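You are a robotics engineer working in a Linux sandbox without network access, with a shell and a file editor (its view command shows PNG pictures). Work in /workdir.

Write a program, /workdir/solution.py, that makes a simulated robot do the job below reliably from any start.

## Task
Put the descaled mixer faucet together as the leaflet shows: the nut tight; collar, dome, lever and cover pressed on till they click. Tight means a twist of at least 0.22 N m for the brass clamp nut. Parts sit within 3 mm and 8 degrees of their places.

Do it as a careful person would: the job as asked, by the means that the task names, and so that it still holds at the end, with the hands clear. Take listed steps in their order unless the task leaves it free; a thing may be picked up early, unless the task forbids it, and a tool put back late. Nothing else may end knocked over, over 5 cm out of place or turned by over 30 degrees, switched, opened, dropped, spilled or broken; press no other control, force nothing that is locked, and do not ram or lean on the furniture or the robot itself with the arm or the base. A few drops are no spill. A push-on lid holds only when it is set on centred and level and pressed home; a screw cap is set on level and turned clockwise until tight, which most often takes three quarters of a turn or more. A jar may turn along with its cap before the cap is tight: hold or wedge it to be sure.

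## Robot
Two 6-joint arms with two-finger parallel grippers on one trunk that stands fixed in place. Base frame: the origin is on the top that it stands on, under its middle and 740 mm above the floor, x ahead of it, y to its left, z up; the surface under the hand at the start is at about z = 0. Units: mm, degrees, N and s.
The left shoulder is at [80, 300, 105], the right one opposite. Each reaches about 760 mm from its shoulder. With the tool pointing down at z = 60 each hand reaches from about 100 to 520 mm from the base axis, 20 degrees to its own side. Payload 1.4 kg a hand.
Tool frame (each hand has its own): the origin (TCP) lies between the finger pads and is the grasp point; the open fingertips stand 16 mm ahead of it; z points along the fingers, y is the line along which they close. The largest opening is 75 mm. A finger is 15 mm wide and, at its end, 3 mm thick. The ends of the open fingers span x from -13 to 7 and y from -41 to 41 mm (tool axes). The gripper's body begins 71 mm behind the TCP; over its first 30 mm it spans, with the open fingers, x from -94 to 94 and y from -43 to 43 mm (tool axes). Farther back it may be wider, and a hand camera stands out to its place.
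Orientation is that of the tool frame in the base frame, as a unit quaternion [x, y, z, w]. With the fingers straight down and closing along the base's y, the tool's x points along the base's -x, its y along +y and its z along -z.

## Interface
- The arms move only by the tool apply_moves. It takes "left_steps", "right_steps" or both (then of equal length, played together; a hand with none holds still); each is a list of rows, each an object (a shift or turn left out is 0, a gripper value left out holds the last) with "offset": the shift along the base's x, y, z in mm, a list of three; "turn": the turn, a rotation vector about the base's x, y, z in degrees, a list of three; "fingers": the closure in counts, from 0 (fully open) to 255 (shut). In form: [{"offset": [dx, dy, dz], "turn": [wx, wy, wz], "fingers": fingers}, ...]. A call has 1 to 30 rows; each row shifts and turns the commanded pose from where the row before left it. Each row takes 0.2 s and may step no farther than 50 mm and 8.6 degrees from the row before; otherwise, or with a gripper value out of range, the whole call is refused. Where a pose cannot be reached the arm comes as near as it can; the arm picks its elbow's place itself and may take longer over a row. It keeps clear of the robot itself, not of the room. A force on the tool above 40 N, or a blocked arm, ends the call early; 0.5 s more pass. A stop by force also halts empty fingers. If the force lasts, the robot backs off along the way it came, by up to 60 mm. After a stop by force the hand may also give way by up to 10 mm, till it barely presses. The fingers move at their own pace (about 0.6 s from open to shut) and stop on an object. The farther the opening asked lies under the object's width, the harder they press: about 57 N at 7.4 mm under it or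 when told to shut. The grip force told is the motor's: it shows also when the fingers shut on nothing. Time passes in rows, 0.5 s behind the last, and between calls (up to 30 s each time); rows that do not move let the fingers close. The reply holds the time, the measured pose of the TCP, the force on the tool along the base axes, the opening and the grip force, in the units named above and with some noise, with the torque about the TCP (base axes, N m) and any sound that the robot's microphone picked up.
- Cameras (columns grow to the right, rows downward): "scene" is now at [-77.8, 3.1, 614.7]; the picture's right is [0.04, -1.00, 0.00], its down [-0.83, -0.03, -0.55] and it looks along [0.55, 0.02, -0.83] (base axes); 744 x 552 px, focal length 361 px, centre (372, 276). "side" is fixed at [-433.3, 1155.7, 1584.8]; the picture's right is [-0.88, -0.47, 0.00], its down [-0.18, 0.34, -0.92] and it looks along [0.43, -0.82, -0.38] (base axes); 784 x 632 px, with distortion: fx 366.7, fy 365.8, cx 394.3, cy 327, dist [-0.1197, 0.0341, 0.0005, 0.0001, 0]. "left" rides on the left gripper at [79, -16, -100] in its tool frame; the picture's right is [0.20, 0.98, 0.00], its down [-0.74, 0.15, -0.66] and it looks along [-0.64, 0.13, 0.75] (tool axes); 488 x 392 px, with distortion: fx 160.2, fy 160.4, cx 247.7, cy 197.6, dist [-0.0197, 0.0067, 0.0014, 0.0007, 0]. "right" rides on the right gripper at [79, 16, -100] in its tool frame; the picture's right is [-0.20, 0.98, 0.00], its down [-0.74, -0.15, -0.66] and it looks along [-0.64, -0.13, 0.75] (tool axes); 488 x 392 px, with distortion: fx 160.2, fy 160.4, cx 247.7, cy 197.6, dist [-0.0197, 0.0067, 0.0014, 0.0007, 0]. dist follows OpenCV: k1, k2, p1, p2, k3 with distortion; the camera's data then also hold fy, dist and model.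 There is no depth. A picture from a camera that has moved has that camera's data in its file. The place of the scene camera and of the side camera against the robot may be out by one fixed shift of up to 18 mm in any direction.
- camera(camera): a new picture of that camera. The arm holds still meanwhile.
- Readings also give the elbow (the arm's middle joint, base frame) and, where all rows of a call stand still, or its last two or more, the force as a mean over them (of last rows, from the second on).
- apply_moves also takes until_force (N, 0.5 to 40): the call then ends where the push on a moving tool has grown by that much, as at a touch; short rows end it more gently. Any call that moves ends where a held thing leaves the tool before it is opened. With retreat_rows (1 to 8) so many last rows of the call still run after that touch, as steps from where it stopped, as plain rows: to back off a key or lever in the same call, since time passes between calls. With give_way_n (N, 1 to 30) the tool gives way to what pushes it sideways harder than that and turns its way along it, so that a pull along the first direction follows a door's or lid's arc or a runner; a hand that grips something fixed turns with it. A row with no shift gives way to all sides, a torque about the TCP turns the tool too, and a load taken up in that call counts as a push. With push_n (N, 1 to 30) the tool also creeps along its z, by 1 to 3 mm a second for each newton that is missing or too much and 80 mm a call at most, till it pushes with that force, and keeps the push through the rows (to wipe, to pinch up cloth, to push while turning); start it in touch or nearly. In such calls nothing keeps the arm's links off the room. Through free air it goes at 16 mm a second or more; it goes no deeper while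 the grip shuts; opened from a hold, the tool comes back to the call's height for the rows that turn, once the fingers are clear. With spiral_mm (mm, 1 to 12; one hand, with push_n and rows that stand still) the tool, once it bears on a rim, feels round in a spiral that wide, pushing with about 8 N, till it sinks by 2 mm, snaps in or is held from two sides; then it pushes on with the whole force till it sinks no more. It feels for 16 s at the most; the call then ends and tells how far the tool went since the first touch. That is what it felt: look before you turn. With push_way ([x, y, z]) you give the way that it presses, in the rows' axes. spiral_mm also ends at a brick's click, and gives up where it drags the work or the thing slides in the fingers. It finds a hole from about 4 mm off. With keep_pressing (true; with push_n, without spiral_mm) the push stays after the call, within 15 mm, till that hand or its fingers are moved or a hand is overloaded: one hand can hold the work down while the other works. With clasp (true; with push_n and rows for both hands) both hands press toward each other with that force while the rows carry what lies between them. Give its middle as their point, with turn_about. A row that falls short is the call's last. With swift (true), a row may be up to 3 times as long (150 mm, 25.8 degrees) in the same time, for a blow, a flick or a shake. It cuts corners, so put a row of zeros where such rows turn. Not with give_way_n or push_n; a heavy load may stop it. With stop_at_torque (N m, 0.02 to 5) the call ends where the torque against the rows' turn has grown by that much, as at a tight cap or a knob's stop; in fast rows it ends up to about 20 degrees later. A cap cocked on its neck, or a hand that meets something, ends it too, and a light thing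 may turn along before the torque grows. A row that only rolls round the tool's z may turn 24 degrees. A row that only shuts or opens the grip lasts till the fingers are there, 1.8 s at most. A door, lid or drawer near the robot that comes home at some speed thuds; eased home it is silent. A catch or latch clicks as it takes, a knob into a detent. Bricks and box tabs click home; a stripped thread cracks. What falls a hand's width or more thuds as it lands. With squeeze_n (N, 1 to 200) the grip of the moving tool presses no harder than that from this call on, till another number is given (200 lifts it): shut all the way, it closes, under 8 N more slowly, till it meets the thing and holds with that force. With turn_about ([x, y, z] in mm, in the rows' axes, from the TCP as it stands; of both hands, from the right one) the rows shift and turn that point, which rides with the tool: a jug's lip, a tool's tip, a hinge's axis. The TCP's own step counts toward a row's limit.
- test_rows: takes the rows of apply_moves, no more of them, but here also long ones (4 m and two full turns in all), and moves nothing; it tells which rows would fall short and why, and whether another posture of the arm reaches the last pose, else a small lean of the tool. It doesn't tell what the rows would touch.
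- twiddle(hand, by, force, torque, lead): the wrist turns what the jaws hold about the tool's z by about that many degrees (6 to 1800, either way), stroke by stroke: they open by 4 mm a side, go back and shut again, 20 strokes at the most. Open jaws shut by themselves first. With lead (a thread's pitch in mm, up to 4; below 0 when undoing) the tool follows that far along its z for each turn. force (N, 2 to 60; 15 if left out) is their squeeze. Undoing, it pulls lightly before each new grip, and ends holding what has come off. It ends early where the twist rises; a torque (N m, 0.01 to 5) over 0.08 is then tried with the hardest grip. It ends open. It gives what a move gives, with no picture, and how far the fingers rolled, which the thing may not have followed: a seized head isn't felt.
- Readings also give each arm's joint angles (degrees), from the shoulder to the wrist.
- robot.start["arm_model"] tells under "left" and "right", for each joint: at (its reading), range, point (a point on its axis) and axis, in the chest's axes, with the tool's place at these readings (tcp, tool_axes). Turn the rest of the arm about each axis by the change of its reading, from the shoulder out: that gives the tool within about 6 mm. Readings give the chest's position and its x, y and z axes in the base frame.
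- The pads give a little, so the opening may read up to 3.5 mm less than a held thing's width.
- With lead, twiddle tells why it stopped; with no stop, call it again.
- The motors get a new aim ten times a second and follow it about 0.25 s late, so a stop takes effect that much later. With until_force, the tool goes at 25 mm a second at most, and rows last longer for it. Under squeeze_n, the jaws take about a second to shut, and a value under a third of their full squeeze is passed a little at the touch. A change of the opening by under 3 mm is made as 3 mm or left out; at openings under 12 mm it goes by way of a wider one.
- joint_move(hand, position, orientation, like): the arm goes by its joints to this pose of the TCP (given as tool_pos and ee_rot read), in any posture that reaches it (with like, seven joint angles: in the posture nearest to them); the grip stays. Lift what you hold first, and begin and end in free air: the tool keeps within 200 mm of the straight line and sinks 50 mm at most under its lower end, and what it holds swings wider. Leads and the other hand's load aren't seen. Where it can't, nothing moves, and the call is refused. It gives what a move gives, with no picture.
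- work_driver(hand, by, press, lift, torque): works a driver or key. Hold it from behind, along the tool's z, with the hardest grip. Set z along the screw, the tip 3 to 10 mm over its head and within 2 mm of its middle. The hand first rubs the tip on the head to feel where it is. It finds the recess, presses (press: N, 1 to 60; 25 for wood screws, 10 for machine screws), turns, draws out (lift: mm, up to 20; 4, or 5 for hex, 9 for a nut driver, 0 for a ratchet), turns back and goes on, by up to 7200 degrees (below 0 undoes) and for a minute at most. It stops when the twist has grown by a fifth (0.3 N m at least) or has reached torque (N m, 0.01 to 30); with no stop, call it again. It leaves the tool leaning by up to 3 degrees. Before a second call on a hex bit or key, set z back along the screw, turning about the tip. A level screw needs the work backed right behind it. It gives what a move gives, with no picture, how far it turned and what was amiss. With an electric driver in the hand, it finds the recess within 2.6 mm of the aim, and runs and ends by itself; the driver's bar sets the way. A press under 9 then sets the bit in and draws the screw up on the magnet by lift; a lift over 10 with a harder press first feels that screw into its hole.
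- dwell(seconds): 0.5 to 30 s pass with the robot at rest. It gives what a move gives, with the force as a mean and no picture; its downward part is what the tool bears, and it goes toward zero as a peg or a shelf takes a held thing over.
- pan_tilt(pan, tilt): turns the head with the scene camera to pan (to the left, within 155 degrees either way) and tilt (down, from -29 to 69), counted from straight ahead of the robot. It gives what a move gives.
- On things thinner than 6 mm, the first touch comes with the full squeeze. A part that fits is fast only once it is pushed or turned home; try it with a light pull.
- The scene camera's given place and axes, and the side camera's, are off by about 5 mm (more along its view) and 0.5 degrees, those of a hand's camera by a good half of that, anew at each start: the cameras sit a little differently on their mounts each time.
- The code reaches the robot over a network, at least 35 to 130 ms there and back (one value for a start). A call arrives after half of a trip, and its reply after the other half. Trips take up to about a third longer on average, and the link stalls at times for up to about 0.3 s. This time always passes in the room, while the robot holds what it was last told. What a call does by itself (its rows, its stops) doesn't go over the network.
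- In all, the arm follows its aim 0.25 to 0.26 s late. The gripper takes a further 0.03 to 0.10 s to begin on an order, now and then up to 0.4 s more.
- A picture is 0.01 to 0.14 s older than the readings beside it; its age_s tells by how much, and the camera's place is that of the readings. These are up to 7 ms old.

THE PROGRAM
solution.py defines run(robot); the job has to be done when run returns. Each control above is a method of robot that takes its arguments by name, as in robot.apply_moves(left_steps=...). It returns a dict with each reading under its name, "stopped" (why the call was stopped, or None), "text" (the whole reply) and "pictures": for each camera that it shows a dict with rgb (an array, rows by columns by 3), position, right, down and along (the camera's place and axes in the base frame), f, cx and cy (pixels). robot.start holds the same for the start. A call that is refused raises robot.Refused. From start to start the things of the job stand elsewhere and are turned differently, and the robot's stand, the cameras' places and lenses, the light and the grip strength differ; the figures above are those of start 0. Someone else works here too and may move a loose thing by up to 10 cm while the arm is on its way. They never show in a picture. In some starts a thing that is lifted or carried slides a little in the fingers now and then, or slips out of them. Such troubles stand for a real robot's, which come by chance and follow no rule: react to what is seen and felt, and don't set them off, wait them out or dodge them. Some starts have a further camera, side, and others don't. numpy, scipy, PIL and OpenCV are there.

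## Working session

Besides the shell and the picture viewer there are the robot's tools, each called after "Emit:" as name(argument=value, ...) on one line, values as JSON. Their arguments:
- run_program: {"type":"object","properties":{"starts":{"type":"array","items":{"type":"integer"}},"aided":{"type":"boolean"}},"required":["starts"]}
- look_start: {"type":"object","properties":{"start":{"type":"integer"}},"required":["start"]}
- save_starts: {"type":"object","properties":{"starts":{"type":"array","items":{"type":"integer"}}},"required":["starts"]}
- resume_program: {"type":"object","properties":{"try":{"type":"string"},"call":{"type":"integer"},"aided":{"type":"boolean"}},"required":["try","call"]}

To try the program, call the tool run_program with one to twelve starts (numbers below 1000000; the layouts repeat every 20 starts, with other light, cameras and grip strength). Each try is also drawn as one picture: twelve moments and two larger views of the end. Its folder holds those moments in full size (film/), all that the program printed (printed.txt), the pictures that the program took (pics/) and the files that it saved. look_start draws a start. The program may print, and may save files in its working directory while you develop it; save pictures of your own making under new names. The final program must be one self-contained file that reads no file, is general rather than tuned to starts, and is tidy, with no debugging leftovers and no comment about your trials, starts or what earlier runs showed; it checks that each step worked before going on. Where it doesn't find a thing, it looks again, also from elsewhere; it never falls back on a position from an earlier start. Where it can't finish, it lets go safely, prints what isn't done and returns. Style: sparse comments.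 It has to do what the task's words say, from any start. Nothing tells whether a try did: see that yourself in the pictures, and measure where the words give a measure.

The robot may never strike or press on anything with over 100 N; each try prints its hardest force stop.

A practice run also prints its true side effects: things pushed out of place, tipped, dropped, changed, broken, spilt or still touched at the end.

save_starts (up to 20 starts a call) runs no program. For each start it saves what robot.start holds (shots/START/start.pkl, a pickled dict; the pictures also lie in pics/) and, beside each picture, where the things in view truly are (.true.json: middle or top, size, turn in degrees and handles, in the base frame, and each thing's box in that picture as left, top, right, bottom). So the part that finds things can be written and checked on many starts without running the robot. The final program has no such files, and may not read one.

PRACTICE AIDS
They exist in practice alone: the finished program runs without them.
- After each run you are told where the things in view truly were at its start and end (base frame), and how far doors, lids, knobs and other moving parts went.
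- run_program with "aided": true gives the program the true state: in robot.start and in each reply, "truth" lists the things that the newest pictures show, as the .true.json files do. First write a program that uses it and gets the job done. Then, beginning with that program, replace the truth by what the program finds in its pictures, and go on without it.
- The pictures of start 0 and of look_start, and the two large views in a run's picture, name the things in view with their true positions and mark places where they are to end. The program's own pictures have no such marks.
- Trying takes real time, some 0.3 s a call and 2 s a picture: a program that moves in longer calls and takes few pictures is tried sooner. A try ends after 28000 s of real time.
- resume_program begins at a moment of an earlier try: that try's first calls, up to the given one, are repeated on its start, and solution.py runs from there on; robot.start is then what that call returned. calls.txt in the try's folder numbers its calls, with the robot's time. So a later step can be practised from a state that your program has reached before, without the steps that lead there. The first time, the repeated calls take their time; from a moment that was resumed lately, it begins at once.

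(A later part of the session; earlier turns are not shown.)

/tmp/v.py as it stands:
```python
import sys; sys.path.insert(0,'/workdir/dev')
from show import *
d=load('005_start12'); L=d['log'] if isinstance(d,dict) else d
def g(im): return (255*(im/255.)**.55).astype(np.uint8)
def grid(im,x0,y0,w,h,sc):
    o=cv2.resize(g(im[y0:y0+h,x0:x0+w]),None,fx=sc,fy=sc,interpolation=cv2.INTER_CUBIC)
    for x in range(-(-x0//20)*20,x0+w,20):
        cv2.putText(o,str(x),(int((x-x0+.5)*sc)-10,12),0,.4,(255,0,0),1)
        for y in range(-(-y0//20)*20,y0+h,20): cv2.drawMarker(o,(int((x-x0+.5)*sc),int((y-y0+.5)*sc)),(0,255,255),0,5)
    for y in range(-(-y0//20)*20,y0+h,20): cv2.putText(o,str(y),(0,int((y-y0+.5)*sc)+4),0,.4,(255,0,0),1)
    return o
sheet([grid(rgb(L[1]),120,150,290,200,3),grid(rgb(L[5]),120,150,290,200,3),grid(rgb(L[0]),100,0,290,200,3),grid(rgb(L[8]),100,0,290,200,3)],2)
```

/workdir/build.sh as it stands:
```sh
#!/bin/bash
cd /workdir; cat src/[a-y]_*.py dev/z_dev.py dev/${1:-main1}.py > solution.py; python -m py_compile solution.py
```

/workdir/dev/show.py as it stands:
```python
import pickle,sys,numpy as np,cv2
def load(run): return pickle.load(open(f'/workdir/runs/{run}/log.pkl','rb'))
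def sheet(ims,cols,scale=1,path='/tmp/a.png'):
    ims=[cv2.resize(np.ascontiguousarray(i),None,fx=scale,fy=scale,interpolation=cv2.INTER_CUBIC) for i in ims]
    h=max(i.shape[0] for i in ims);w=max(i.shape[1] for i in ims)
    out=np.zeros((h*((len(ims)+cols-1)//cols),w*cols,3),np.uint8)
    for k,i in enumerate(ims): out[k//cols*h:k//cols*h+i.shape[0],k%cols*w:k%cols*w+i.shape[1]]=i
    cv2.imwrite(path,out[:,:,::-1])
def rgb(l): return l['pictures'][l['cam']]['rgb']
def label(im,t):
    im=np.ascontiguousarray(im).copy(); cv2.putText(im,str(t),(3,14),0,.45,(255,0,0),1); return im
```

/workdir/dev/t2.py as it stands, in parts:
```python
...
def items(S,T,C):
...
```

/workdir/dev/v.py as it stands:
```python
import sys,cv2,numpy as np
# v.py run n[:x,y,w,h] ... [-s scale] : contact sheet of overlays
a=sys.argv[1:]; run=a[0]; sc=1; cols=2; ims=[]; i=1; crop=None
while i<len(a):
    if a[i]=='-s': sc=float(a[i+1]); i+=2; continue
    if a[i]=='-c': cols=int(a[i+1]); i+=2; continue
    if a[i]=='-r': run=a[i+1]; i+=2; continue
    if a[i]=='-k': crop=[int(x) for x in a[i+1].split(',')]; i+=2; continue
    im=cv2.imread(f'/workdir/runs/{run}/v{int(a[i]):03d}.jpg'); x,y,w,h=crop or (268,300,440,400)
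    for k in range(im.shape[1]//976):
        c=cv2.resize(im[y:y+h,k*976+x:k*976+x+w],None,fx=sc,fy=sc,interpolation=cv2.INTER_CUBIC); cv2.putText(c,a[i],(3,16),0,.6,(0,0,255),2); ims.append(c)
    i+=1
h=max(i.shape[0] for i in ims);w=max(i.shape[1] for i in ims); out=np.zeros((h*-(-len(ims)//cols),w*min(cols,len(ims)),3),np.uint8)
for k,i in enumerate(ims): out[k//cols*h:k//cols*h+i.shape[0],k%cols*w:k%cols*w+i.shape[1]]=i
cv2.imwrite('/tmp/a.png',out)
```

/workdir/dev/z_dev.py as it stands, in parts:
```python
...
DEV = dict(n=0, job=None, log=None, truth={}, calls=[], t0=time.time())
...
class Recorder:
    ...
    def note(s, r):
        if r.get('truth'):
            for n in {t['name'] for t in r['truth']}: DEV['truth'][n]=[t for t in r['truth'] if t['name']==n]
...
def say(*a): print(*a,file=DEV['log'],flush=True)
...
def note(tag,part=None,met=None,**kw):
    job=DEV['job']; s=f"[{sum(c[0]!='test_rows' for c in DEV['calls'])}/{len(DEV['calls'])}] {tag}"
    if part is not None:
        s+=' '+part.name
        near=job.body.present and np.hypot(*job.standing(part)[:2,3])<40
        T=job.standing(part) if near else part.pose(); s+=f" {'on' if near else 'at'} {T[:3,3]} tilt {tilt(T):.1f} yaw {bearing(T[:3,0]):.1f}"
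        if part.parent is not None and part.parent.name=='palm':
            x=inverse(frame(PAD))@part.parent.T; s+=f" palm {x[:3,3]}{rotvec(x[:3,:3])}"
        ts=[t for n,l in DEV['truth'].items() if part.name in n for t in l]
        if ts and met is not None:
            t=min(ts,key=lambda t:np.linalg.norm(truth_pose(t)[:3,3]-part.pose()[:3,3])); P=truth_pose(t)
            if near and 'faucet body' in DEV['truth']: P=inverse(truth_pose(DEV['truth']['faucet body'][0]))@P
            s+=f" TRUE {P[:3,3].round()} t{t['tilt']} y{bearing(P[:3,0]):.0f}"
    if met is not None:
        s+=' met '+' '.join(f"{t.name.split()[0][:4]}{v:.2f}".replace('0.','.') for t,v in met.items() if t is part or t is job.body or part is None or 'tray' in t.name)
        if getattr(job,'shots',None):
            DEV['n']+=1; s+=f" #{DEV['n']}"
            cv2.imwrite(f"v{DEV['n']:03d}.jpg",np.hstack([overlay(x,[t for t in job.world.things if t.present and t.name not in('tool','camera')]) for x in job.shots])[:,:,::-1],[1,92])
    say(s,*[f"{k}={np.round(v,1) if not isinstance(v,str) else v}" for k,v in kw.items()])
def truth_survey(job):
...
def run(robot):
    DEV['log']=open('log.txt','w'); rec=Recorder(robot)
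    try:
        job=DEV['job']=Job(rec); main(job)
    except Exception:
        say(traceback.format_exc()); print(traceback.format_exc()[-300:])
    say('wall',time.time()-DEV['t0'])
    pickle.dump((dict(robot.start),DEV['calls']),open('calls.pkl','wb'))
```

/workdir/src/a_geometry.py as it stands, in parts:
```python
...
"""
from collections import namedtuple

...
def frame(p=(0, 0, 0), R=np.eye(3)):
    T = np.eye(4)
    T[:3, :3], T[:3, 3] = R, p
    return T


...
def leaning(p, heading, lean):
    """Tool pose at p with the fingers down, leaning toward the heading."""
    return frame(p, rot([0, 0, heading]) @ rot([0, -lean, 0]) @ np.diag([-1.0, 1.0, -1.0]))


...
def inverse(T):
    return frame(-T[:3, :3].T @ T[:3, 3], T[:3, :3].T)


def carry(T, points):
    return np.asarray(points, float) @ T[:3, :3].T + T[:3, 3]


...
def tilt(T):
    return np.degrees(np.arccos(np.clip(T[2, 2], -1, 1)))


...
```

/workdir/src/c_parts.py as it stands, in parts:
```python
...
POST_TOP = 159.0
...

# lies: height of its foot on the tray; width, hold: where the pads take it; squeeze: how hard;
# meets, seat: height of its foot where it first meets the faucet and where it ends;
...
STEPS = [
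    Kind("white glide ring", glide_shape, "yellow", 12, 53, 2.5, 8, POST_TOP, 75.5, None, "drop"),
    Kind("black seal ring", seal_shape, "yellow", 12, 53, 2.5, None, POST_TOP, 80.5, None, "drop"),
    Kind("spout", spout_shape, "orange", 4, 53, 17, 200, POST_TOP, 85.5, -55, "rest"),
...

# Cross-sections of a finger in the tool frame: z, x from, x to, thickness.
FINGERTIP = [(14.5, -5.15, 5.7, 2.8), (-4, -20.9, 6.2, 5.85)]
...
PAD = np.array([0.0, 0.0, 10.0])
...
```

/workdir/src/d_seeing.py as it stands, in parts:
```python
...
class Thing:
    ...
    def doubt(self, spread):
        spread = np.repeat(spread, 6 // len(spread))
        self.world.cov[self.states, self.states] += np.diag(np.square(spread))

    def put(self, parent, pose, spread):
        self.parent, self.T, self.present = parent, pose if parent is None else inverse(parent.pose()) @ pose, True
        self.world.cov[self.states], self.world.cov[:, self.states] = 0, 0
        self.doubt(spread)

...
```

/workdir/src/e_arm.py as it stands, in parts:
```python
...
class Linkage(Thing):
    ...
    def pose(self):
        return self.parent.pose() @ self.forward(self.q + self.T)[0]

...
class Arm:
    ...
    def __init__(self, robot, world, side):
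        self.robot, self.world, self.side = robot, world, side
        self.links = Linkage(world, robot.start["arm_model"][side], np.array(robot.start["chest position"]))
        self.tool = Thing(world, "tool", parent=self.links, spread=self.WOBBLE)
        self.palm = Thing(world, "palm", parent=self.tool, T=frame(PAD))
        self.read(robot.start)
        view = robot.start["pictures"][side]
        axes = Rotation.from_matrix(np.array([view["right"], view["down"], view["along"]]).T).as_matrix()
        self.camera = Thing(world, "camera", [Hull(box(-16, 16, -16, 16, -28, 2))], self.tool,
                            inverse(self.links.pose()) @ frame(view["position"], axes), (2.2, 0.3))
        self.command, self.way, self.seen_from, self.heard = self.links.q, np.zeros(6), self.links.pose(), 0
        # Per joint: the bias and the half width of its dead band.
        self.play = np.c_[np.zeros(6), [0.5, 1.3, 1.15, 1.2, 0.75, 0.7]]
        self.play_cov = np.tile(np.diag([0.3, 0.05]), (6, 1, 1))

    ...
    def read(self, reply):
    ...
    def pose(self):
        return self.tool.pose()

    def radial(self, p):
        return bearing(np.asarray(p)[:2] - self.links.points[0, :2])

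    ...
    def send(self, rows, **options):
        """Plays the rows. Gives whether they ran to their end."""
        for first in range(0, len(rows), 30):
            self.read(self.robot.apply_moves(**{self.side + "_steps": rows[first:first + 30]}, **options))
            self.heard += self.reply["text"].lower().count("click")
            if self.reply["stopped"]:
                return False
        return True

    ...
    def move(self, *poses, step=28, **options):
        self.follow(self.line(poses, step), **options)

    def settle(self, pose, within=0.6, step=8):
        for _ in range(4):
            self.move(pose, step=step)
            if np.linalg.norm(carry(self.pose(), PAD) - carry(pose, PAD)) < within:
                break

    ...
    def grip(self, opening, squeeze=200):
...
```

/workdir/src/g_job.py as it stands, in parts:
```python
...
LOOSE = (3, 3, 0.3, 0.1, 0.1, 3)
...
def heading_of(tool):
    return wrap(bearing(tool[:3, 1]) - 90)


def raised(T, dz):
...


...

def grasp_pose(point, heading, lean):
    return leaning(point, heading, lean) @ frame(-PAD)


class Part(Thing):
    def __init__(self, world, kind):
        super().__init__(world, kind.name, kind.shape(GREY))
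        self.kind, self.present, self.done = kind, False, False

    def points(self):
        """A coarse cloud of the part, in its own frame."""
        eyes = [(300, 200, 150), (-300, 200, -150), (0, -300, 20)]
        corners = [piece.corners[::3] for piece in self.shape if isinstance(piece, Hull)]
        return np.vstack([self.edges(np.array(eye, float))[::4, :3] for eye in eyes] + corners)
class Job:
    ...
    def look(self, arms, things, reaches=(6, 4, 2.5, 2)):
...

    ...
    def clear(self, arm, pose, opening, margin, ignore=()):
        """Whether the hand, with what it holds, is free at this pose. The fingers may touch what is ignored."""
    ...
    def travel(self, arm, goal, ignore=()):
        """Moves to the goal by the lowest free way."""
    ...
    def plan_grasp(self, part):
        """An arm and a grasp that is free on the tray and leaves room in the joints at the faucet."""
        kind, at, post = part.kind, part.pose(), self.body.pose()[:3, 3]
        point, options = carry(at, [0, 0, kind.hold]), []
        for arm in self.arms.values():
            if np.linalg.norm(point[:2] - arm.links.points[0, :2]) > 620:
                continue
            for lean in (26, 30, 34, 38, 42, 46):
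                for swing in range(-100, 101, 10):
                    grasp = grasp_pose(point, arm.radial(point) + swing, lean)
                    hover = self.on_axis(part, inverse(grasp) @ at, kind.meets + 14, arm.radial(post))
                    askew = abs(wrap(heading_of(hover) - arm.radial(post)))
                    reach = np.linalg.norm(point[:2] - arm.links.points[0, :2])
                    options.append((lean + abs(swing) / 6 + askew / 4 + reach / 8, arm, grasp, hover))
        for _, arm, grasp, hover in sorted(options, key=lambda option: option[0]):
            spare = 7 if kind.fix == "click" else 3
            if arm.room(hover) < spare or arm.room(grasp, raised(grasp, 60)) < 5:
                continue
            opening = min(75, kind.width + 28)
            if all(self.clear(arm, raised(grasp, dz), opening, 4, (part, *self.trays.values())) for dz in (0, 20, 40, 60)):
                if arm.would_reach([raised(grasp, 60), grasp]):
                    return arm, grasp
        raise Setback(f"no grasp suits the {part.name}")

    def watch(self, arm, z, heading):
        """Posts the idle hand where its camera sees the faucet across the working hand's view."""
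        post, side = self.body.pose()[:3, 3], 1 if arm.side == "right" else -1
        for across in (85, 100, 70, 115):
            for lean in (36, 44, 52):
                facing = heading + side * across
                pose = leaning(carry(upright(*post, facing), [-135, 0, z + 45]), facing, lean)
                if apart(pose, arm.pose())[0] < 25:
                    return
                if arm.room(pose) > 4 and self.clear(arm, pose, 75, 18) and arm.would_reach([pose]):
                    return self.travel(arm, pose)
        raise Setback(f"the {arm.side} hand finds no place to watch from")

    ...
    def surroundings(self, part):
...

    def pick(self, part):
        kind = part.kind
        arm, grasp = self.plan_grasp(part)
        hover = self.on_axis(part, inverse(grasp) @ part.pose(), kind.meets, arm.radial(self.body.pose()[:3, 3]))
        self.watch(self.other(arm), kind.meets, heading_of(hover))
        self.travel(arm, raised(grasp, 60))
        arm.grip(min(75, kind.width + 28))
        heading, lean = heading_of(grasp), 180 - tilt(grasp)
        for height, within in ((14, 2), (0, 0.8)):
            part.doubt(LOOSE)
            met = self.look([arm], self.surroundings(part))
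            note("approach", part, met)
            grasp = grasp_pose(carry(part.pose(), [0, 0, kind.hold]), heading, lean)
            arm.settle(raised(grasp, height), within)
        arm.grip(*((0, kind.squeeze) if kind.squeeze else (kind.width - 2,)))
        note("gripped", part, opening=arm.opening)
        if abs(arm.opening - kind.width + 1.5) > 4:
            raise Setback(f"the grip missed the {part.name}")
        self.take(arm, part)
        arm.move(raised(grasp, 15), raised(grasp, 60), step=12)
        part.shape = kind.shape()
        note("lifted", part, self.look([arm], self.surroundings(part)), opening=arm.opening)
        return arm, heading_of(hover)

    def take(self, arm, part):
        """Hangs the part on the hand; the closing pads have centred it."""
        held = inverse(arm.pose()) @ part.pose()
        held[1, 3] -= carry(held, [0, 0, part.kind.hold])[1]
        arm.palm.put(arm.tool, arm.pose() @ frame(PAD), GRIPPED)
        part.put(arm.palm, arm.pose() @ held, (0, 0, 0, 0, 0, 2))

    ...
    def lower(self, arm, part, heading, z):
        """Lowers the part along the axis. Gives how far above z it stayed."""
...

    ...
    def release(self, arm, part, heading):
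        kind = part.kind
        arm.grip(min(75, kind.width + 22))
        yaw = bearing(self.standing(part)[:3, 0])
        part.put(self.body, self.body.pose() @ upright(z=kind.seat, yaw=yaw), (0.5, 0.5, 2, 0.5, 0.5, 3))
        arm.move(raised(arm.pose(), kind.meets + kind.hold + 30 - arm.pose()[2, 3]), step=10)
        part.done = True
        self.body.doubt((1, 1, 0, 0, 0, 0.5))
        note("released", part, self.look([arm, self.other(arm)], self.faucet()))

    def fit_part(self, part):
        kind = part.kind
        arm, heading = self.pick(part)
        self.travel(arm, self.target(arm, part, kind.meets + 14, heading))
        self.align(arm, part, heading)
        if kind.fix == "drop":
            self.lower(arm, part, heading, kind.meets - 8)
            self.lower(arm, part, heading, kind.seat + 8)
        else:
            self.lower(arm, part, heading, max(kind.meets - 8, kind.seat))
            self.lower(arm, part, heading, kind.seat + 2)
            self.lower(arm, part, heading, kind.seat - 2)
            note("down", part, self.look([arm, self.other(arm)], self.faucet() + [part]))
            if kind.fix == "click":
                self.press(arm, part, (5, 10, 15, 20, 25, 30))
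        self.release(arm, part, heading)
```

```bash
cd /workdir && tail -n +5 runs/009_start3/log.txt | cut -c1-230 | sed 's/white glide ring/WR/;s/black seal ring/BR/' | grep -v -E "approach|File|~~" | head -60
```

```text
[24/28] gripped WR at [ 399.2 -331.1   11.8] tilt 0.0 yaw -169.0 opening=53.0
[26/30] lifted WR at [ 400.3 -331.7   69.9] tilt 0.8 yaw -169.1 palm [ 0.  -0.  -0.3][ 0.   0.7 -0. ] TRUE [ 402. -333.   70.] t0 y-168 met whit.70 fauc.62 yell.58 #7 opening=53.0
[29/34] align WR on [  1.5  -2.5 173.4] tilt 0.3 yaw 54.7 palm [-0.  -0.1 -0.1][-0.   0.6  0. ] TRUE [  1.  -3. 172.] t0 y56 met fauc.69 whit.56 #8
[34/39] align WR on [  0.1  -0.6 168. ] tilt 0.2 yaw 54.1 palm [-0.1 -0.1 -0.1][-0.   0.6  0. ] TRUE [ -1.  -1. 167.] t1 y55 met fauc.69 whit.57 #9
[40/45] align WR on [ -1.3   0.8 164.2] tilt 0.2 yaw 54.0 palm [-0.  -0.1 -0.1][-0.   0.6  0. ] TRUE [ -2.  -0. 163.] t1 y55 met fauc.68 whit.54 #10
[46/51] align WR on [ -0.    1.5 162.1] tilt 0.2 yaw 54.1 palm [-0.  -0.1 -0.2][-0.   0.6  0. ] TRUE [ -1.   1. 161.] t1 y55 met fauc.68 whit.57 #11
[51/56] lowered WR on [  0.7   1.  150.2] tilt 0.4 yaw 53.8 palm [-0.  -0.1 -0.2][-0.   0.6  0. ] to=151.0 force=[4.6 3.3 3.7] opening=53.0
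[53/58] lowered WR on [ 0.4 -0.1 83.5] tilt 0.4 yaw 54.3 palm [-0.  -0.1 -0.2][-0.   0.6  0. ] to=83.5 force=[0.4 0.1 4.3] opening=53.0
[57/62] released WR on [-0.1  0.1 74.5] tilt 0.1 yaw 54.4 TRUE [ 0.  0. 75.] t0 y55 met fauc.64 whit.64 #12
[65/72] gripped BR at [ 427.8 -466.6   11.6] tilt 0.1 yaw -169.0 opening=51.1
[67/74] lifted BR at [ 428.3 -466.5   66.5] tilt 2.9 yaw -168.9 palm [-0.9 -0.1 -0.6][ 0.1  1.9 -0. ] TRUE [ 433. -471.   12.] t0 y-162 met blac.09 yell.58 #15 opening=50.9
[70/78] align BR on [ -0.9  -1.6 175.3] tilt 0.7 yaw 73.7 palm [-0.7 -0.2 -0.6][ 0.1  2.  -0. ] TRUE [-33. 203.  12.] t0 y16 met fauc.67 blac.08 #16
[76/84] align BR on [ -0.2  -0.5 167.7] tilt 0.4 yaw 73.3 palm [-1.  -0.1 -0.2][ 0.1  1.8 -0. ] TRUE [-33. 203.  12.] t0 y16 met fauc.67 blac.08 #17
[82/90] align BR on [ -0.7   0.8 162.8] tilt 0.3 yaw 73.4 palm [-1.1 -0.2 -0.2][ 0.1  1.7 -0. ] TRUE [-33. 203.  12.] t0 y16 met fauc.67 blac.14 #18
[88/96] align BR on [ -1.3  -0.5 163.5] tilt 0.2 yaw 73.2 palm [-1.2 -0.2 -0. ][ 0.1  1.6 -0.1] TRUE [-33. 203.  12.] t0 y16 met fauc.66 blac.15 #19
[93/101] lowered BR on [ -1.2   0.2 151.4] tilt 0.3 yaw 73.3 palm [-1.2 -0.2 -0. ][ 0.1  1.6 -0.1] to=151.0 force=[4.  2.5 4.7] opening=50.9
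[94/102] lowered BR on [ 0.2 -1.5 88.7] tilt 0.2 yaw 73.5 palm [-1.2 -0.2 -0. ][ 0.1  1.6 -0.1] to=88.5 force=[-1.1  0.2  3.7] opening=50.9
[98/106] released BR on [-0.1 -1.3 84.1] tilt 0.2 yaw 73.5 TRUE [-33. 203.  12.] t0 y16 met fauc.69 blac.28 #20
[109/121] gripped spout at [391.4 192.4   4.6] tilt 0.1 yaw 174.4 opening=52.8
[111/123] lifted spout at [384.8 196.1  51.4] tilt 1.8 yaw 172.0 palm [3.1 0.3 0.2][ 0.1 -0.1  0.1] TRUE [386. 196.  40.] t4 y-179 met spou.39 oran.55 #23 opening=52.8
[114/127] align spout on [  3.6   3.5 176.1] tilt 0.2 yaw -54.6 palm [2.8 0.2 0.6][0.3 0.2 0. ] TRUE [  4.  -8. 153.] t6 y-45 met fauc.43 spou.36 #24
[120/133] align spout on [  0.1   0.2 166.8] tilt 0.4 yaw -55.1 palm [2.8 0.2 0.7][ 0.3  0.3 -0. ] TRUE [  3. -10. 144.] t5 y-45 met fauc.40 spou.36 #25
[126/139] align spout on [  0.1   1.  165.5] tilt 0.3 yaw -55.1 palm [2.7 0.2 0.7][ 0.3  0.3 -0. ] TRUE [  3. -10. 142.] t6 y-45 met fauc.40 spou.35 #26
[132/145] align spout on [ -1.2   0.6 166.6] tilt 0.8 yaw -54.8 palm [2.7 0.2 0.8][ 0.4  0.3 -0.1] TRUE [  3. -10. 141.] t6 y-45 met fauc.39 spou.35 #27
[137/150] lowered spout on [  0.4   1.7 165.9] tilt 2.2 yaw -55.3 palm [2.7 0.2 0.8][ 0.4  0.3 -0.1] to=151.0 force=[ 4.6 -8.6 11. ] opening=52.6
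[139/152] lowered spout on [ -1.3   1.6 161.8] tilt 8.5 yaw -54.8 palm [2.7 0.2 0.8][ 0.4  0.3 -0.1] to=87.5 force=[-4.   3.4 21.1] opening=52.6
[141/154] lowered spout on [ -0.2   2.3 161.4] tilt 8.8 yaw -55.2 palm [2.7 0.2 0.8][ 0.4  0.3 -0.1] to=83.5 force=[-3.3  5.2 21.8] opening=52.6
[143/156] down spout on [  0.5   3.7 161.6] tilt 8.8 yaw -55.3 palm [2.7 0.2 1.1][ 0.4  0.3 -0.1] TRUE [  4. -13. 118.] t14 y-45 met fauc.37 spou.38 #28
[147/160] released spout on [ 0.6 -1.  83.6] tilt 0.7 yaw -55.6 TRUE [  6.   8. -17.] t72 y-40 met fauc.30 spou.29 #29
[156/173] gripped BR at [ 316.8 -348.6   11.9] tilt 0.0 yaw -169.0 opening=50.9
[158/175] lifted BR at [ 314.1 -348.5   67.1] tilt 0.4 yaw -169.2 palm [ 0.6 -0.1 -0.4][-0.  -1.4 -0. ] TRUE [ 318. -351.   12.] t0 y-169 met blac.11 fauc.49 yell.60 #32 opening=50.9
[161/179] align BR on [  0.9   0.6 180.4] tilt 1.1 yaw 59.9 palm [ 0.9 -0.3 -0.8][ 0.2 -1.6 -0.1] TRUE [-34. 204.  12.] t0 y16 met fauc.37 blac.08 #33
[167/185] align BR on [ -1.2  -1.5 176.5] tilt 1.7 yaw 59.5 palm [ 1.1 -0.3 -1. ][ 0.2 -1.7 -0.1] TRUE [-34. 204.  12.] t0 y16 met fauc.34 blac.12 #34
[173/191] align BR on [  1.7   1.9 156.3] tilt 0.4 yaw 59.6 palm [ 1.3 -0.3 -1.1][ 0.3 -1.9 -0.1] TRUE [-34. 204.  12.] t0 y16 met fauc.61 blac.08 #35
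[179/197] align BR on [  0.8   1.3 161. ] tilt 0.2 yaw 59.6 palm [ 1.4 -0.3 -1.3][ 0.2 -1.9 -0.1] TRUE [-34. 204.  12.] t0 y16 met fauc.65 blac.11 #36
[184/202] lowered BR on [ -0.3   0.  149.9] tilt 0.2 yaw 59.6 palm [ 1.4 -0.3 -1.3][ 0.2 -1.9 -0.1] to=151.0 force=[3.4 2.8 4. ] opening=50.9
[185/203] lowered BR on [  0.2  -0.3 130.8] tilt 0.1 yaw 59.5 palm [ 1.4 -0.3 -1.3][ 0.2 -1.9 -0.1] to=132 force=[5.  1.9 3.7] opening=50.9
[189/207] released BR on [  0.4  -0.2 121.8] tilt 0.0 yaw 59.7 TRUE [-34. 204.  12.] t0 y16 met fauc.63 blac.13 #37
[197/217] gripped WR at [ 345.4 -484.4   12.1] tilt 0.0 yaw -169.0 opening=52.8
[199/219] lifted WR at [ 344.9 -484.6   73.2] tilt 0.6 yaw -169.5 palm [0.2 0.  0.4][ 0.2  0.2 -0.1] TRUE [ 345. -488.   73.] t0 y-169 met whit.67 yell.59 #40 opening=52.8
[202/223] align WR on [ -2.3   0.3 173.4] tilt 0.7 yaw 81.8 palm [-0.  -0.   0.7][ 0.2 -0.  -0.1] TRUE [ -4.  -0. 172.] t1 y83 met fauc.62 whit.45 #41
[208/229] align WR on [  0.1  -0.9 167.8] tilt 0.1 yaw 81.5 palm [-0.   0.   0.6][ 0.2  0.  -0.1] TRUE [ -1.  -2. 167.] t0 y82 met fauc.66 whit.52 #42
[214/235] align WR on [ -0.8  -1.2 164.3] tilt 0.3 yaw 81.2 palm [-0.1  0.   0.7][ 0.3  0.1 -0.1] TRUE [ -2.  -2. 164.] t0 y82 met fauc.62 whit.51 #43
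[218/239] align WR on [ -0.3  -0.2 163.1] tilt 0.2 yaw 81.1 palm [-0.1 -0.   0.7][ 0.3  0.1 -0.1] TRUE [ -1.  -1. 162.] t0 y82 met fauc.64 whit.53 #44
[219/240] lowered WR on [  0.5   0.7 150.9] tilt 0.2 yaw 81.0 palm [-0.1 -0.   0.7][ 0.3  0.1 -0.1] to=151.0 force=[4.1 4.1 4.8] opening=52.8
[220/241] lowered WR on [  0.3   0.5 137.1] tilt 0.3 yaw 81.1 palm [-0.1 -0.   0.7][ 0.3  0.1 -0.1] to=137 force=[2.4 3.6 4.4] opening=52.8
[224/245] released WR on [  0.4   0.  126.3] tilt 0.1 yaw 81.1 TRUE [-0.  1. 80.] t0 y77 met fauc.67 whit.23 #45
[237/262] gripped collar at [ 232.  -368.1    4. ] tilt 0.0 yaw -168.9 opening=0.0
Traceback (most recent call last):
<run_path>.Setback: the grip missed the collar

wall 470.1591670513153
```

```bash
cd /workdir/dev && python v.py 009_start0 -c 3 -s 1.1 13 14 15 30 31 32
```

```text
(no output)
```

View /tmp/a.png

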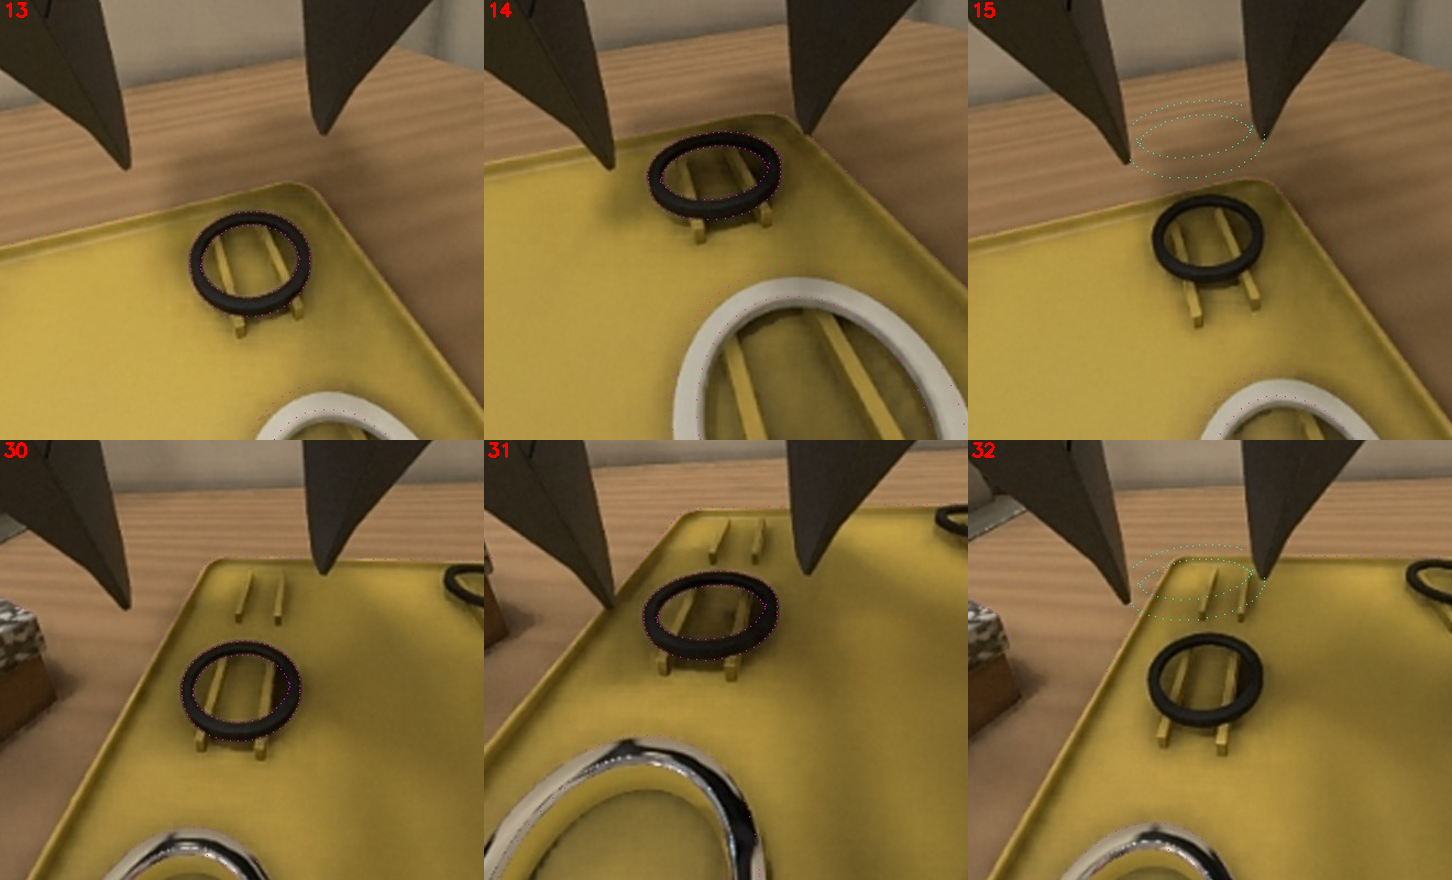

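```bash
cd /workdir && cat >> dev/z_dev.py <<'E'
def checkpoint(job,name):
    w=job.world; ix={id(t):k for k,t in enumerate(w.things)}
    plain=lambda o:{k:v for k,v in vars(o).items() if isinstance(v,(np.ndarray,float,int,bool,str))}
    st=dict(cov=w.cov,things=[(None if t.parent is None else ix[id(t.parent)],plain(t)) for t in w.things],arms={s:plain(a) for s,a in job.arms.items()},start=DEV['start'],truth=DEV['truth'])
    pickle.dump(st,open(f"ck_{name}.pkl",'wb')); say('CHECKPOINT',name,'call',DEV.get('base',0)+len(DEV['calls']))
def resume(robot,path):
    st=pickle.load(open('/workdir/runs/'+path,'rb')); DEV['start']=robot.start=st['start']; DEV['truth']=st['truth']; job=DEV['job']=Job(robot); w=job.world; w.cov=st['cov']
    for t,(p,d) in zip(w.things,st['things']): vars(t).update(d); t.parent=None if p is None else w.things[p]
    for s,a in job.arms.items(): vars(a).update(st['arms'][s]); a.read(robot._r.start) if s+'_tool_pos' in robot._r.start else a.read(robot.dwell(seconds=0.5))
    for p in job.parts:
        if p.parent is not None: p.shape=p.kind.shape()
    return job
E
python - <<'E'
p='/workdir/dev/z_dev.py'; s=open(p).read()
s=s.replace("job=DEV['job']=Job(rec); main(job)","DEV['start']=dict(robot.start); RES=globals().get('RESUME')\n        if RES: DEV['base']=RES[1]\n        job=DEV['job']=resume(rec,RES[0]) if RES else Job(rec); main(job)")
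s=s.replace("pickle.dump((dict(robot.start),DEV['calls'])","pickle.dump((DEV['start'],DEV['calls'])")
s=s.replace("""s=f"[{sum(c[0]!='test_rows' for c in DEV['calls'])}/{len(DEV['calls'])}] {tag}\"""","""s=f"[{DEV.get('base',0)+len(DEV['calls'])}] {tag}\"""")
s=s.replace("s+=' '+part.name\n","s+=' '+part.name[:5]\n")
open(p,'w').write(s)
E
cat > dev/main2.py <<'E'
def main(job):
    truth_survey(job)
    for k,w in enumerate((49.5,48.5,47.5,46,44)):
        part=job.parts[1 if k%2==0 else 3]; kind=part.kind
        arm,grasp=job.plan_grasp(part); heading,lean=heading_of(grasp),180-tilt(grasp)
        job.travel(arm,raised(grasp,50))
        for height,within in ((14,2),(0,.8)):
            part.doubt((8,8,.3,.1,.1,3)); met=job.look([arm],job.surroundings(part),(12,8,5,3,2))
            grasp=grasp_pose(carry(part.pose(),[0,0,kind.hold]),heading,lean); arm.settle(raised(grasp,height),within)
        note('before',part,job.look([arm],job.surroundings(part)),pad=carry(inverse(part.pose())@arm.pose(),PAD))
        arm.grip(w); job.take(arm,part); note('gripped',part,job.look([arm],list(job.trays.values())),w=w,opening=arm.opening,f=arm.reply['right_grasp_force'])
        arm.move(raised(grasp,10),raised(grasp,30),step=6); note('lifted',part,job.look([arm],list(job.trays.values())),opening=arm.opening)
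        say([t['size'] for t in DEV['truth']['black seal ring']])
        arm.move(raised(grasp,10),raised(grasp,1),step=6); arm.grip(75); part.put(None,part.pose(),LOOSE); arm.move(raised(grasp,50))
E
./build.sh main2
```

```text
(no output)
```

Emit:
run_program(starts=[0], aided=true)

```text
start 0: the program ran to its end; ended at 122 s after 104 calls; force stops 0; side effects: none; picture: runs/010_start0/film.png
truly, at the start (base frame, mm): faucet body middle [335.0, 11.0, 80.0], turned -115.0 degrees; white glide ring middle [446.0, -201.0, 15.0], turned -92.0 degrees; black seal ring middle [440.0, -341.0, 15.0], turned -92.0 degrees; swivel spout middle [370.0, 345.0, 39.0], turned -90.0 degrees; black seal ring middle [361.0, -197.0, 15.0], turned -92.0 degrees; white glide ring middle [355.0, -337.0, 15.0], turned -92.0 degrees; blue mixer cartridge middle [266.0, -269.0, 41.0], turned -2.0 degrees; chrome collar middle [274.0, -193.0, 10.0], turned -92.0 degrees; brass clamp nut middle [267.0, -343.0, 18.0], turned -92.0 degrees; chrome dome middle [451.0, 210.0, 21.0], turned -90.0 degrees; mixer lever middle [308.0, 255.0, 20.0], turned -90.0 degrees; grey screw cover middle [278.0, 192.0, 10.0], turned -90.0 degrees; orange tray middle [363.0, 280.0, 17.0], turned -90.0 degrees; yellow tray middle [358.0, -267.0, 6.0], turned -92.0 degrees; faucet leaflet middle [623.0, 303.0, 133.0], turned -92.0 degrees
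truly, at the end (base frame, mm): faucet body middle [335.0, 11.0, 80.0], turned -115.0 degrees; white glide ring middle [446.0, -201.0, 15.0], turned -92.0 degrees; black seal ring middle [446.0, -344.0, 15.0], turned -96.0 degrees; swivel spout middle [370.0, 345.0, 39.0], turned -90.0 degrees; black seal ring middle [362.0, -197.0, 15.0], turned -92.0 degrees; white glide ring middle [355.0, -337.0, 15.0], turned -92.0 degrees; blue mixer cartridge middle [266.0, -269.0, 41.0], turned -2.0 degrees; chrome collar middle [275.0, -193.0, 10.0], turned -92.0 degrees; brass clamp nut middle [267.0, -343.0, 18.0], turned -92.0 degrees; chrome dome middle [451.0, 210.0, 21.0], turned -90.0 degrees; mixer lever middle [308.0, 255.0, 20.0], turned -90.0 degrees; grey screw cover middle [278.0, 192.0, 10.0], turned -90.0 degrees; yellow tray middle [359.0, -267.0, 6.0], turned -92.0 degrees; orange tray middle [363.0, 280.0, 17.0], turned -90.0 degrees; faucet leaflet middle [623.0, 303.0, 133.0], turned -92.0 degrees
```

```bash
cd /workdir && tail -n +5 runs/010_start0/log.txt | cut -c1-200; cd dev; python v.py 010_start0 -c 5 -k 340,380,290,230 5 8 11 14 17 6 9 12 15 18 7 10 13 16 19
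```

```text
[23] before black at [ 435.2 -339.9   11.9] tilt 0.0 yaw 178.0 TRUE [ 440. -341.   12.] t0 y178 met blac.85 yell.57 #5 pad=[0.5 0.9 2.6]
[25] gripped black at [ 435.1 -340.9   11.9] tilt 0.0 yaw 178.0 palm [0. 0. 0.][0. 0. 0.] TRUE [ 440. -342.   12.] t0 y177 met yell.62 #6 w=49.5 opening=47.2 f=0.8
[27] lifted black at [ 433.6 -340.5   31. ] tilt 1.5 yaw 178.0 palm [0. 0. 0.][0. 0. 0.] TRUE [ 441. -342.   12.] t0 y171 met yell.66 #7 opening=49.5
[[53.0, 53.0, 5.0], [53.0, 53.0, 5.0]]
[43] before black at [ 357.7 -197.2   12.1] tilt 0.1 yaw 178.0 TRUE [ 361. -197.   12.] t0 y178 met blac.87 fauc.37 yell.53 #8 pad=[1.1 0.2 1.7]
[45] gripped black at [ 357.4 -197.1   11.9] tilt 0.1 yaw 178.0 palm [0. 0. 0.][0. 0. 0.] TRUE [ 361. -197.   12.] t0 y177 met yell.56 #9 w=48.5 opening=45.6 f=1.2
[47] lifted black at [ 357.4 -197.5   41.5] tilt 0.1 yaw 177.9 palm [0. 0. 0.][0. 0. 0.] TRUE [ 361. -197.   12.] t0 y177 met yell.64 #10 opening=48.6
[[53.0, 53.0, 5.0], [53.0, 53.0, 5.0]]
[60] before black at [ 436.4 -341.9   12.2] tilt 0.3 yaw 177.8 TRUE [ 442. -342.   12.] t0 y171 met blac.89 yell.61 #11 pad=[ 0.5 -0.4  2.3]
[62] gripped black at [ 436.5 -341.8   12.2] tilt 0.3 yaw 177.7 palm [0. 0. 0.][0. 0. 0.] TRUE [ 442. -342.   12.] t0 y172 met yell.65 #12 w=47.5 opening=47.9 f=0.7
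[64] lifted black at [ 435.6 -341.8   37.2] tilt 0.8 yaw 177.7 palm [0. 0. 0.][0. 0. 0.] TRUE [ 444. -342.   12.] t0 y176 met yell.68 #13 opening=47.5
[[53.0, 53.0, 5.0], [53.0, 53.0, 5.0]]
[76] before black at [ 357.4 -197.2   12.1] tilt 0.2 yaw 177.8 TRUE [ 361. -197.   12.] t0 y177 met blac.86 fauc.36 yell.54 #14 pad=[ 0.4 -0.2  3.8]
[78] gripped black at [ 357.2 -196.9   12.2] tilt 0.2 yaw 177.8 palm [ 0.  0. -0.][0. 0. 0.] TRUE [ 361. -197.   12.] t0 y177 met yell.58 #15 w=46 opening=46.0 f=1.5
[80] lifted black at [ 357.2 -197.2   40.9] tilt 0.2 yaw 177.6 palm [ 0.  0. -0.][0. 0. 0.] TRUE [ 361. -197.   12.] t0 y177 met yell.65 #16 opening=45.6
[[53.0, 53.0, 5.0], [53.0, 53.0, 5.0]]
[97] before black at [ 437.8 -342.    12.7] tilt 0.5 yaw 177.8 TRUE [ 444. -342.   12.] t0 y176 met blac.80 yell.59 #17 pad=[-0.8  1.7  3.8]
[99] gripped black at [ 437.7 -343.7   12.6] tilt 0.5 yaw 177.8 palm [ 0. -0.  0.][0. 0. 0.] TRUE [ 444. -344.   12.] t0 y176 met yell.64 #18 w=44 opening=43.9 f=1.6
[101] lifted black at [ 436.5 -343.    42.6] tilt 0.4 yaw 177.8 palm [ 0. -0.  0.][0. 0. 0.] TRUE [ 445. -344.   12.] t0 y174 met yell.64 #19 opening=43.6
[[53.0, 53.0, 5.0], [53.0, 53.0, 5.0]]
wall 172.94969701766968
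```

View /tmp/a.png

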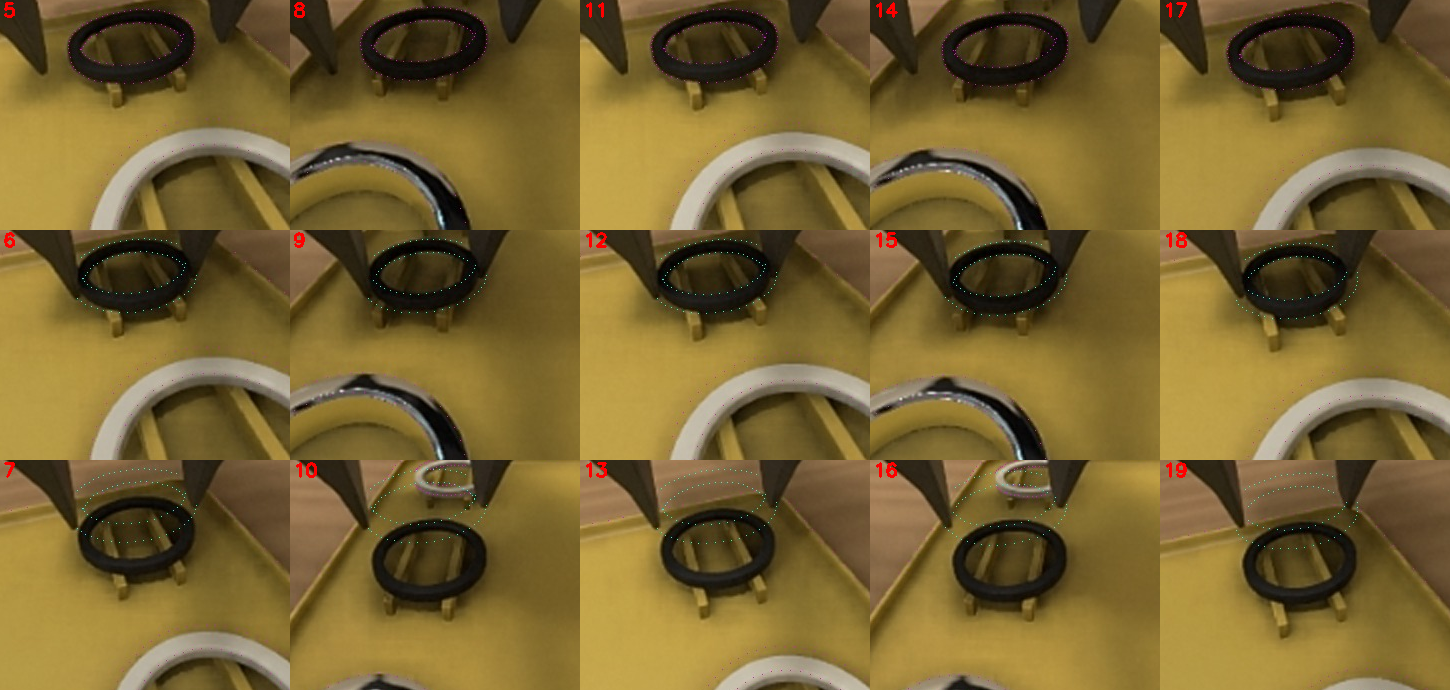

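```bash
cd /workdir; grep -E "survey|approach spout" runs/009_start3/log.txt | cut -c1-220; cd dev; python v.py 009_start3 -c 3 -s 0.75 -k 168,150,640,520 4 21 22 23 24
```

```text
[5/5] survey met fauc.69 yell.60 oran.82 #1
[7/7] survey met fauc.69 yell.62 oran.47 whit.88 blac.79 spou.36 blac.83 whit.61 dome.39 leve.37 cove.93 #2 joints=[ 1.2 -0.8 -0.1 -1.1  1.2  2.3]
[8/8] survey met fauc.52 oran.63 #3
[10/10] survey met fauc.24 yell.40 oran.55 whit.40 blac.00 spou.15 blac.51 whit.58 coll.15 cart.21 nut.31 dome.21 leve.16 cove.08 #4 joints=[ 2.  -0.9  0.3  2.2  2.5 -0.6]
[102/114] approach spout at [388.1 193.5   4.1] tilt 0.1 yaw 174.2 TRUE [390. 195.   4.] t0 y-180 met spou.44 oran.66 #21
[105/117] approach spout at [391.4 192.4   4.6] tilt 0.1 yaw 174.4 TRUE [390. 195.   4.] t0 y-180 met spou.30 oran.63 #22
```

View /tmp/a.png

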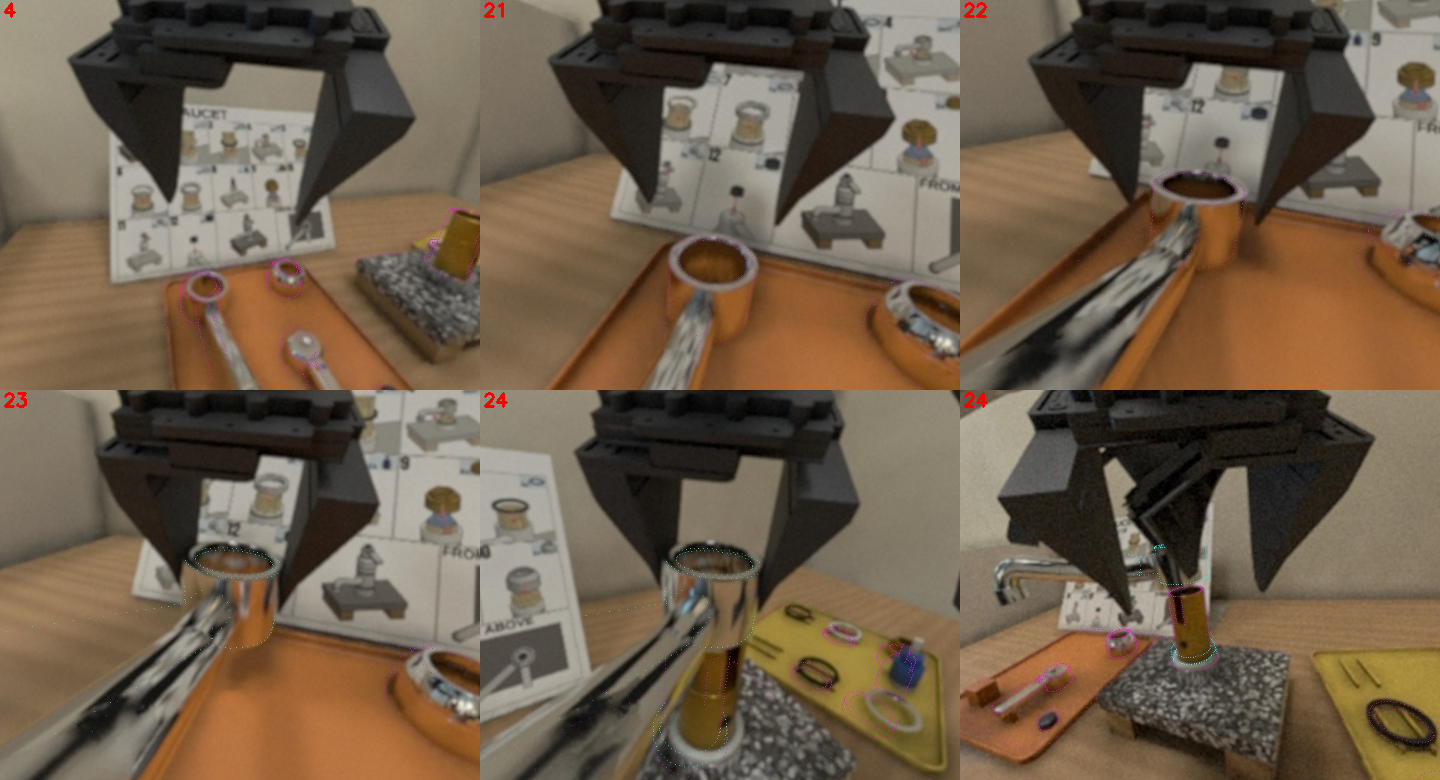

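```bash
cd /workdir && python - <<'E'
p='src/c_parts.py'; s=open(p).read()
a=s.index('# lies: height'); b=s.index('# Cross-sections')
s=s[:a]+'''# lies: height of its foot on the tray; width, hold, aside: where the pads take it; squeeze: how hard;
# meets, seat: height of its foot where it first meets the faucet and where it ends;
# turn: its direction from the faucet's front, if that matters; fix: how it is made fast.
Kind = namedtuple("Kind", "name shape tray lies width hold aside squeeze meets seat turn fix")
STEPS = [
    Kind("white glide ring", glide_shape, "yellow", 12, 53, 2.5, 0, 8, POST_TOP, 75.5, None, "slide"),
    Kind("black seal ring", seal_shape, "yellow", 12, 4.4, 6, 24.3, 15, POST_TOP, 80.5, None, "drop"),
    Kind("spout", spout_shape, "orange", 4, 53, 17, 0, 200, POST_TOP, 85.5, -55, "rest"),
    Kind("black seal ring", seal_shape, "yellow", 12, 4.4, 6, 24.3, 15, POST_TOP, 123.5, None, "drop"),
    Kind("white glide ring", glide_shape, "yellow", 12, 53, 2.5, 0, 8, POST_TOP, 128.5, None, "slide"),
    Kind("collar", collar_shape, "yellow", 4, 55, 10, 0, 200, POST_TOP, 136, None, "click"),
    Kind("cartridge", cartridge_shape, "yellow", 4, 24.6, 46.5, 0, 30, POST_TOP, 125, 0, "rest"),
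    Kind("nut", nut_shape, "yellow", 4, 48, 11, 0, 200, POST_TOP, 147, None, "screw"),
    Kind("dome", dome_shape, "orange", 4, 55, 11.5, 0, 200, 166, 146, None, "click"),
    Kind("lever", lever_shape, "orange", 4, 38, 11.5, 0, 200, 198, 182, 0, "click"),
    Kind("cover", cover_shape, "orange", 4, 22, 9.5, 0, 200, 214, 208, None, "click"),
]

'''+s[b:]
open(p,'w').write(s)
p='src/e_arm.py'; s=open(p).read()
s=s.replace('''self.heard += self.reply["text"].lower().count("click")''','''self.heard += len(re.findall(r"heard:.*(snap|click)", self.reply["text"]))''')
s=s.replace('''        self.robot, self.world, self.side = robot, world, side
''','''        self.robot, self.world, self.side, self.sign = robot, world, side, 1 if side == "left" else -1
''')
open(p,'w').write(s)
p='src/a_geometry.py'; s=open(p).read()
s=s.replace('from collections import namedtuple','import re\nfrom collections import namedtuple')
open(p,'w').write(s)
p='src/g_job.py'; s=open(p).read()
s=s.replace('''def grasp_pose(point, heading, lean):
    return leaning(point, heading, lean) @ frame(-PAD)


''','')
s=s.replace('''        self.kind, self.present, self.done = kind, False, False
''','''        self.kind, self.present, self.done = kind, False, False
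        self.gape = kind.width + 14 if kind.aside else min(75, kind.width + 28)

    def grasp(self, arm, heading, lean):
        return leaning(carry(self.pose(), [0, 0, self.kind.hold]), heading, lean) @ frame([0, arm.sign * self.kind.aside, 0] - PAD)
''')
s=s.replace("grasp = grasp_pose(point, arm.radial(point) + swing, lean)","grasp = part.grasp(arm, arm.radial(point) + swing, lean)")
s=s.replace('''            opening = min(75, kind.width + 28)
            if all(self.clear(arm, raised(grasp, dz), opening,''','''            if all(self.clear(arm, raised(grasp, dz), part.gape,''')
s=s.replace("arm.grip(min(75, kind.width + 28))","arm.grip(part.gape)")
s=s.replace("grasp = grasp_pose(carry(part.pose(), [0, 0, kind.hold]), heading, lean)","grasp = part.grasp(arm, heading, lean)")
s=s.replace("arm.grip(*((0, kind.squeeze) if kind.squeeze else (kind.width - 2,)))","arm.grip(0, kind.squeeze)")
s=s.replace("held[1, 3] -= carry(held, [0, 0, part.kind.hold])[1]","held[1, 3] -= carry(held, [0, 0, part.kind.hold])[1] + arm.sign * part.kind.aside")
s=s.replace("arm.grip(min(75, kind.width + 22))","arm.grip(part.gape)")
s=s.replace('''        if kind.fix == "drop":
            self.lower(arm, part, heading, kind.meets - 8)
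            self.lower(arm, part, heading, kind.seat + 8)
        else:''','''        if kind.fix == "slide":
            self.lower(arm, part, heading, kind.meets - 8)
            self.lower(arm, part, heading, kind.seat + 8)
        elif kind.fix != "drop":''')
s=s.replace("side = self.body.pose()[:3, 3], 1 if arm.side == \"right\" else -1","side = self.body.pose()[:3, 3], -arm.sign")
open(p,'w').write(s)
E
cat >> dev/z_dev.py <<'E'
_follow=Arm.follow
def follow(self,path,free=True,rest=3):
    q0,w0=self.links.q.copy(),self.way.copy(); _follow(self,path,free,rest)
    DEV.setdefault('follow',[]).append((self.side,free,q0,np.array(path),self.links.q.copy(),w0,self.way.copy(),self.command.copy(),self.play.copy()))
    pickle.dump(DEV['follow'],open('follow.pkl','wb'))
Arm.follow=follow
E
cat > dev/main1.py <<'E'
def main(job):
    truth_survey(job)
    for k,p in enumerate(job.parts[:6]): job.fit_part(p); checkpoint(job,k)
E
./build.sh main1
```

```text
(no output)
```

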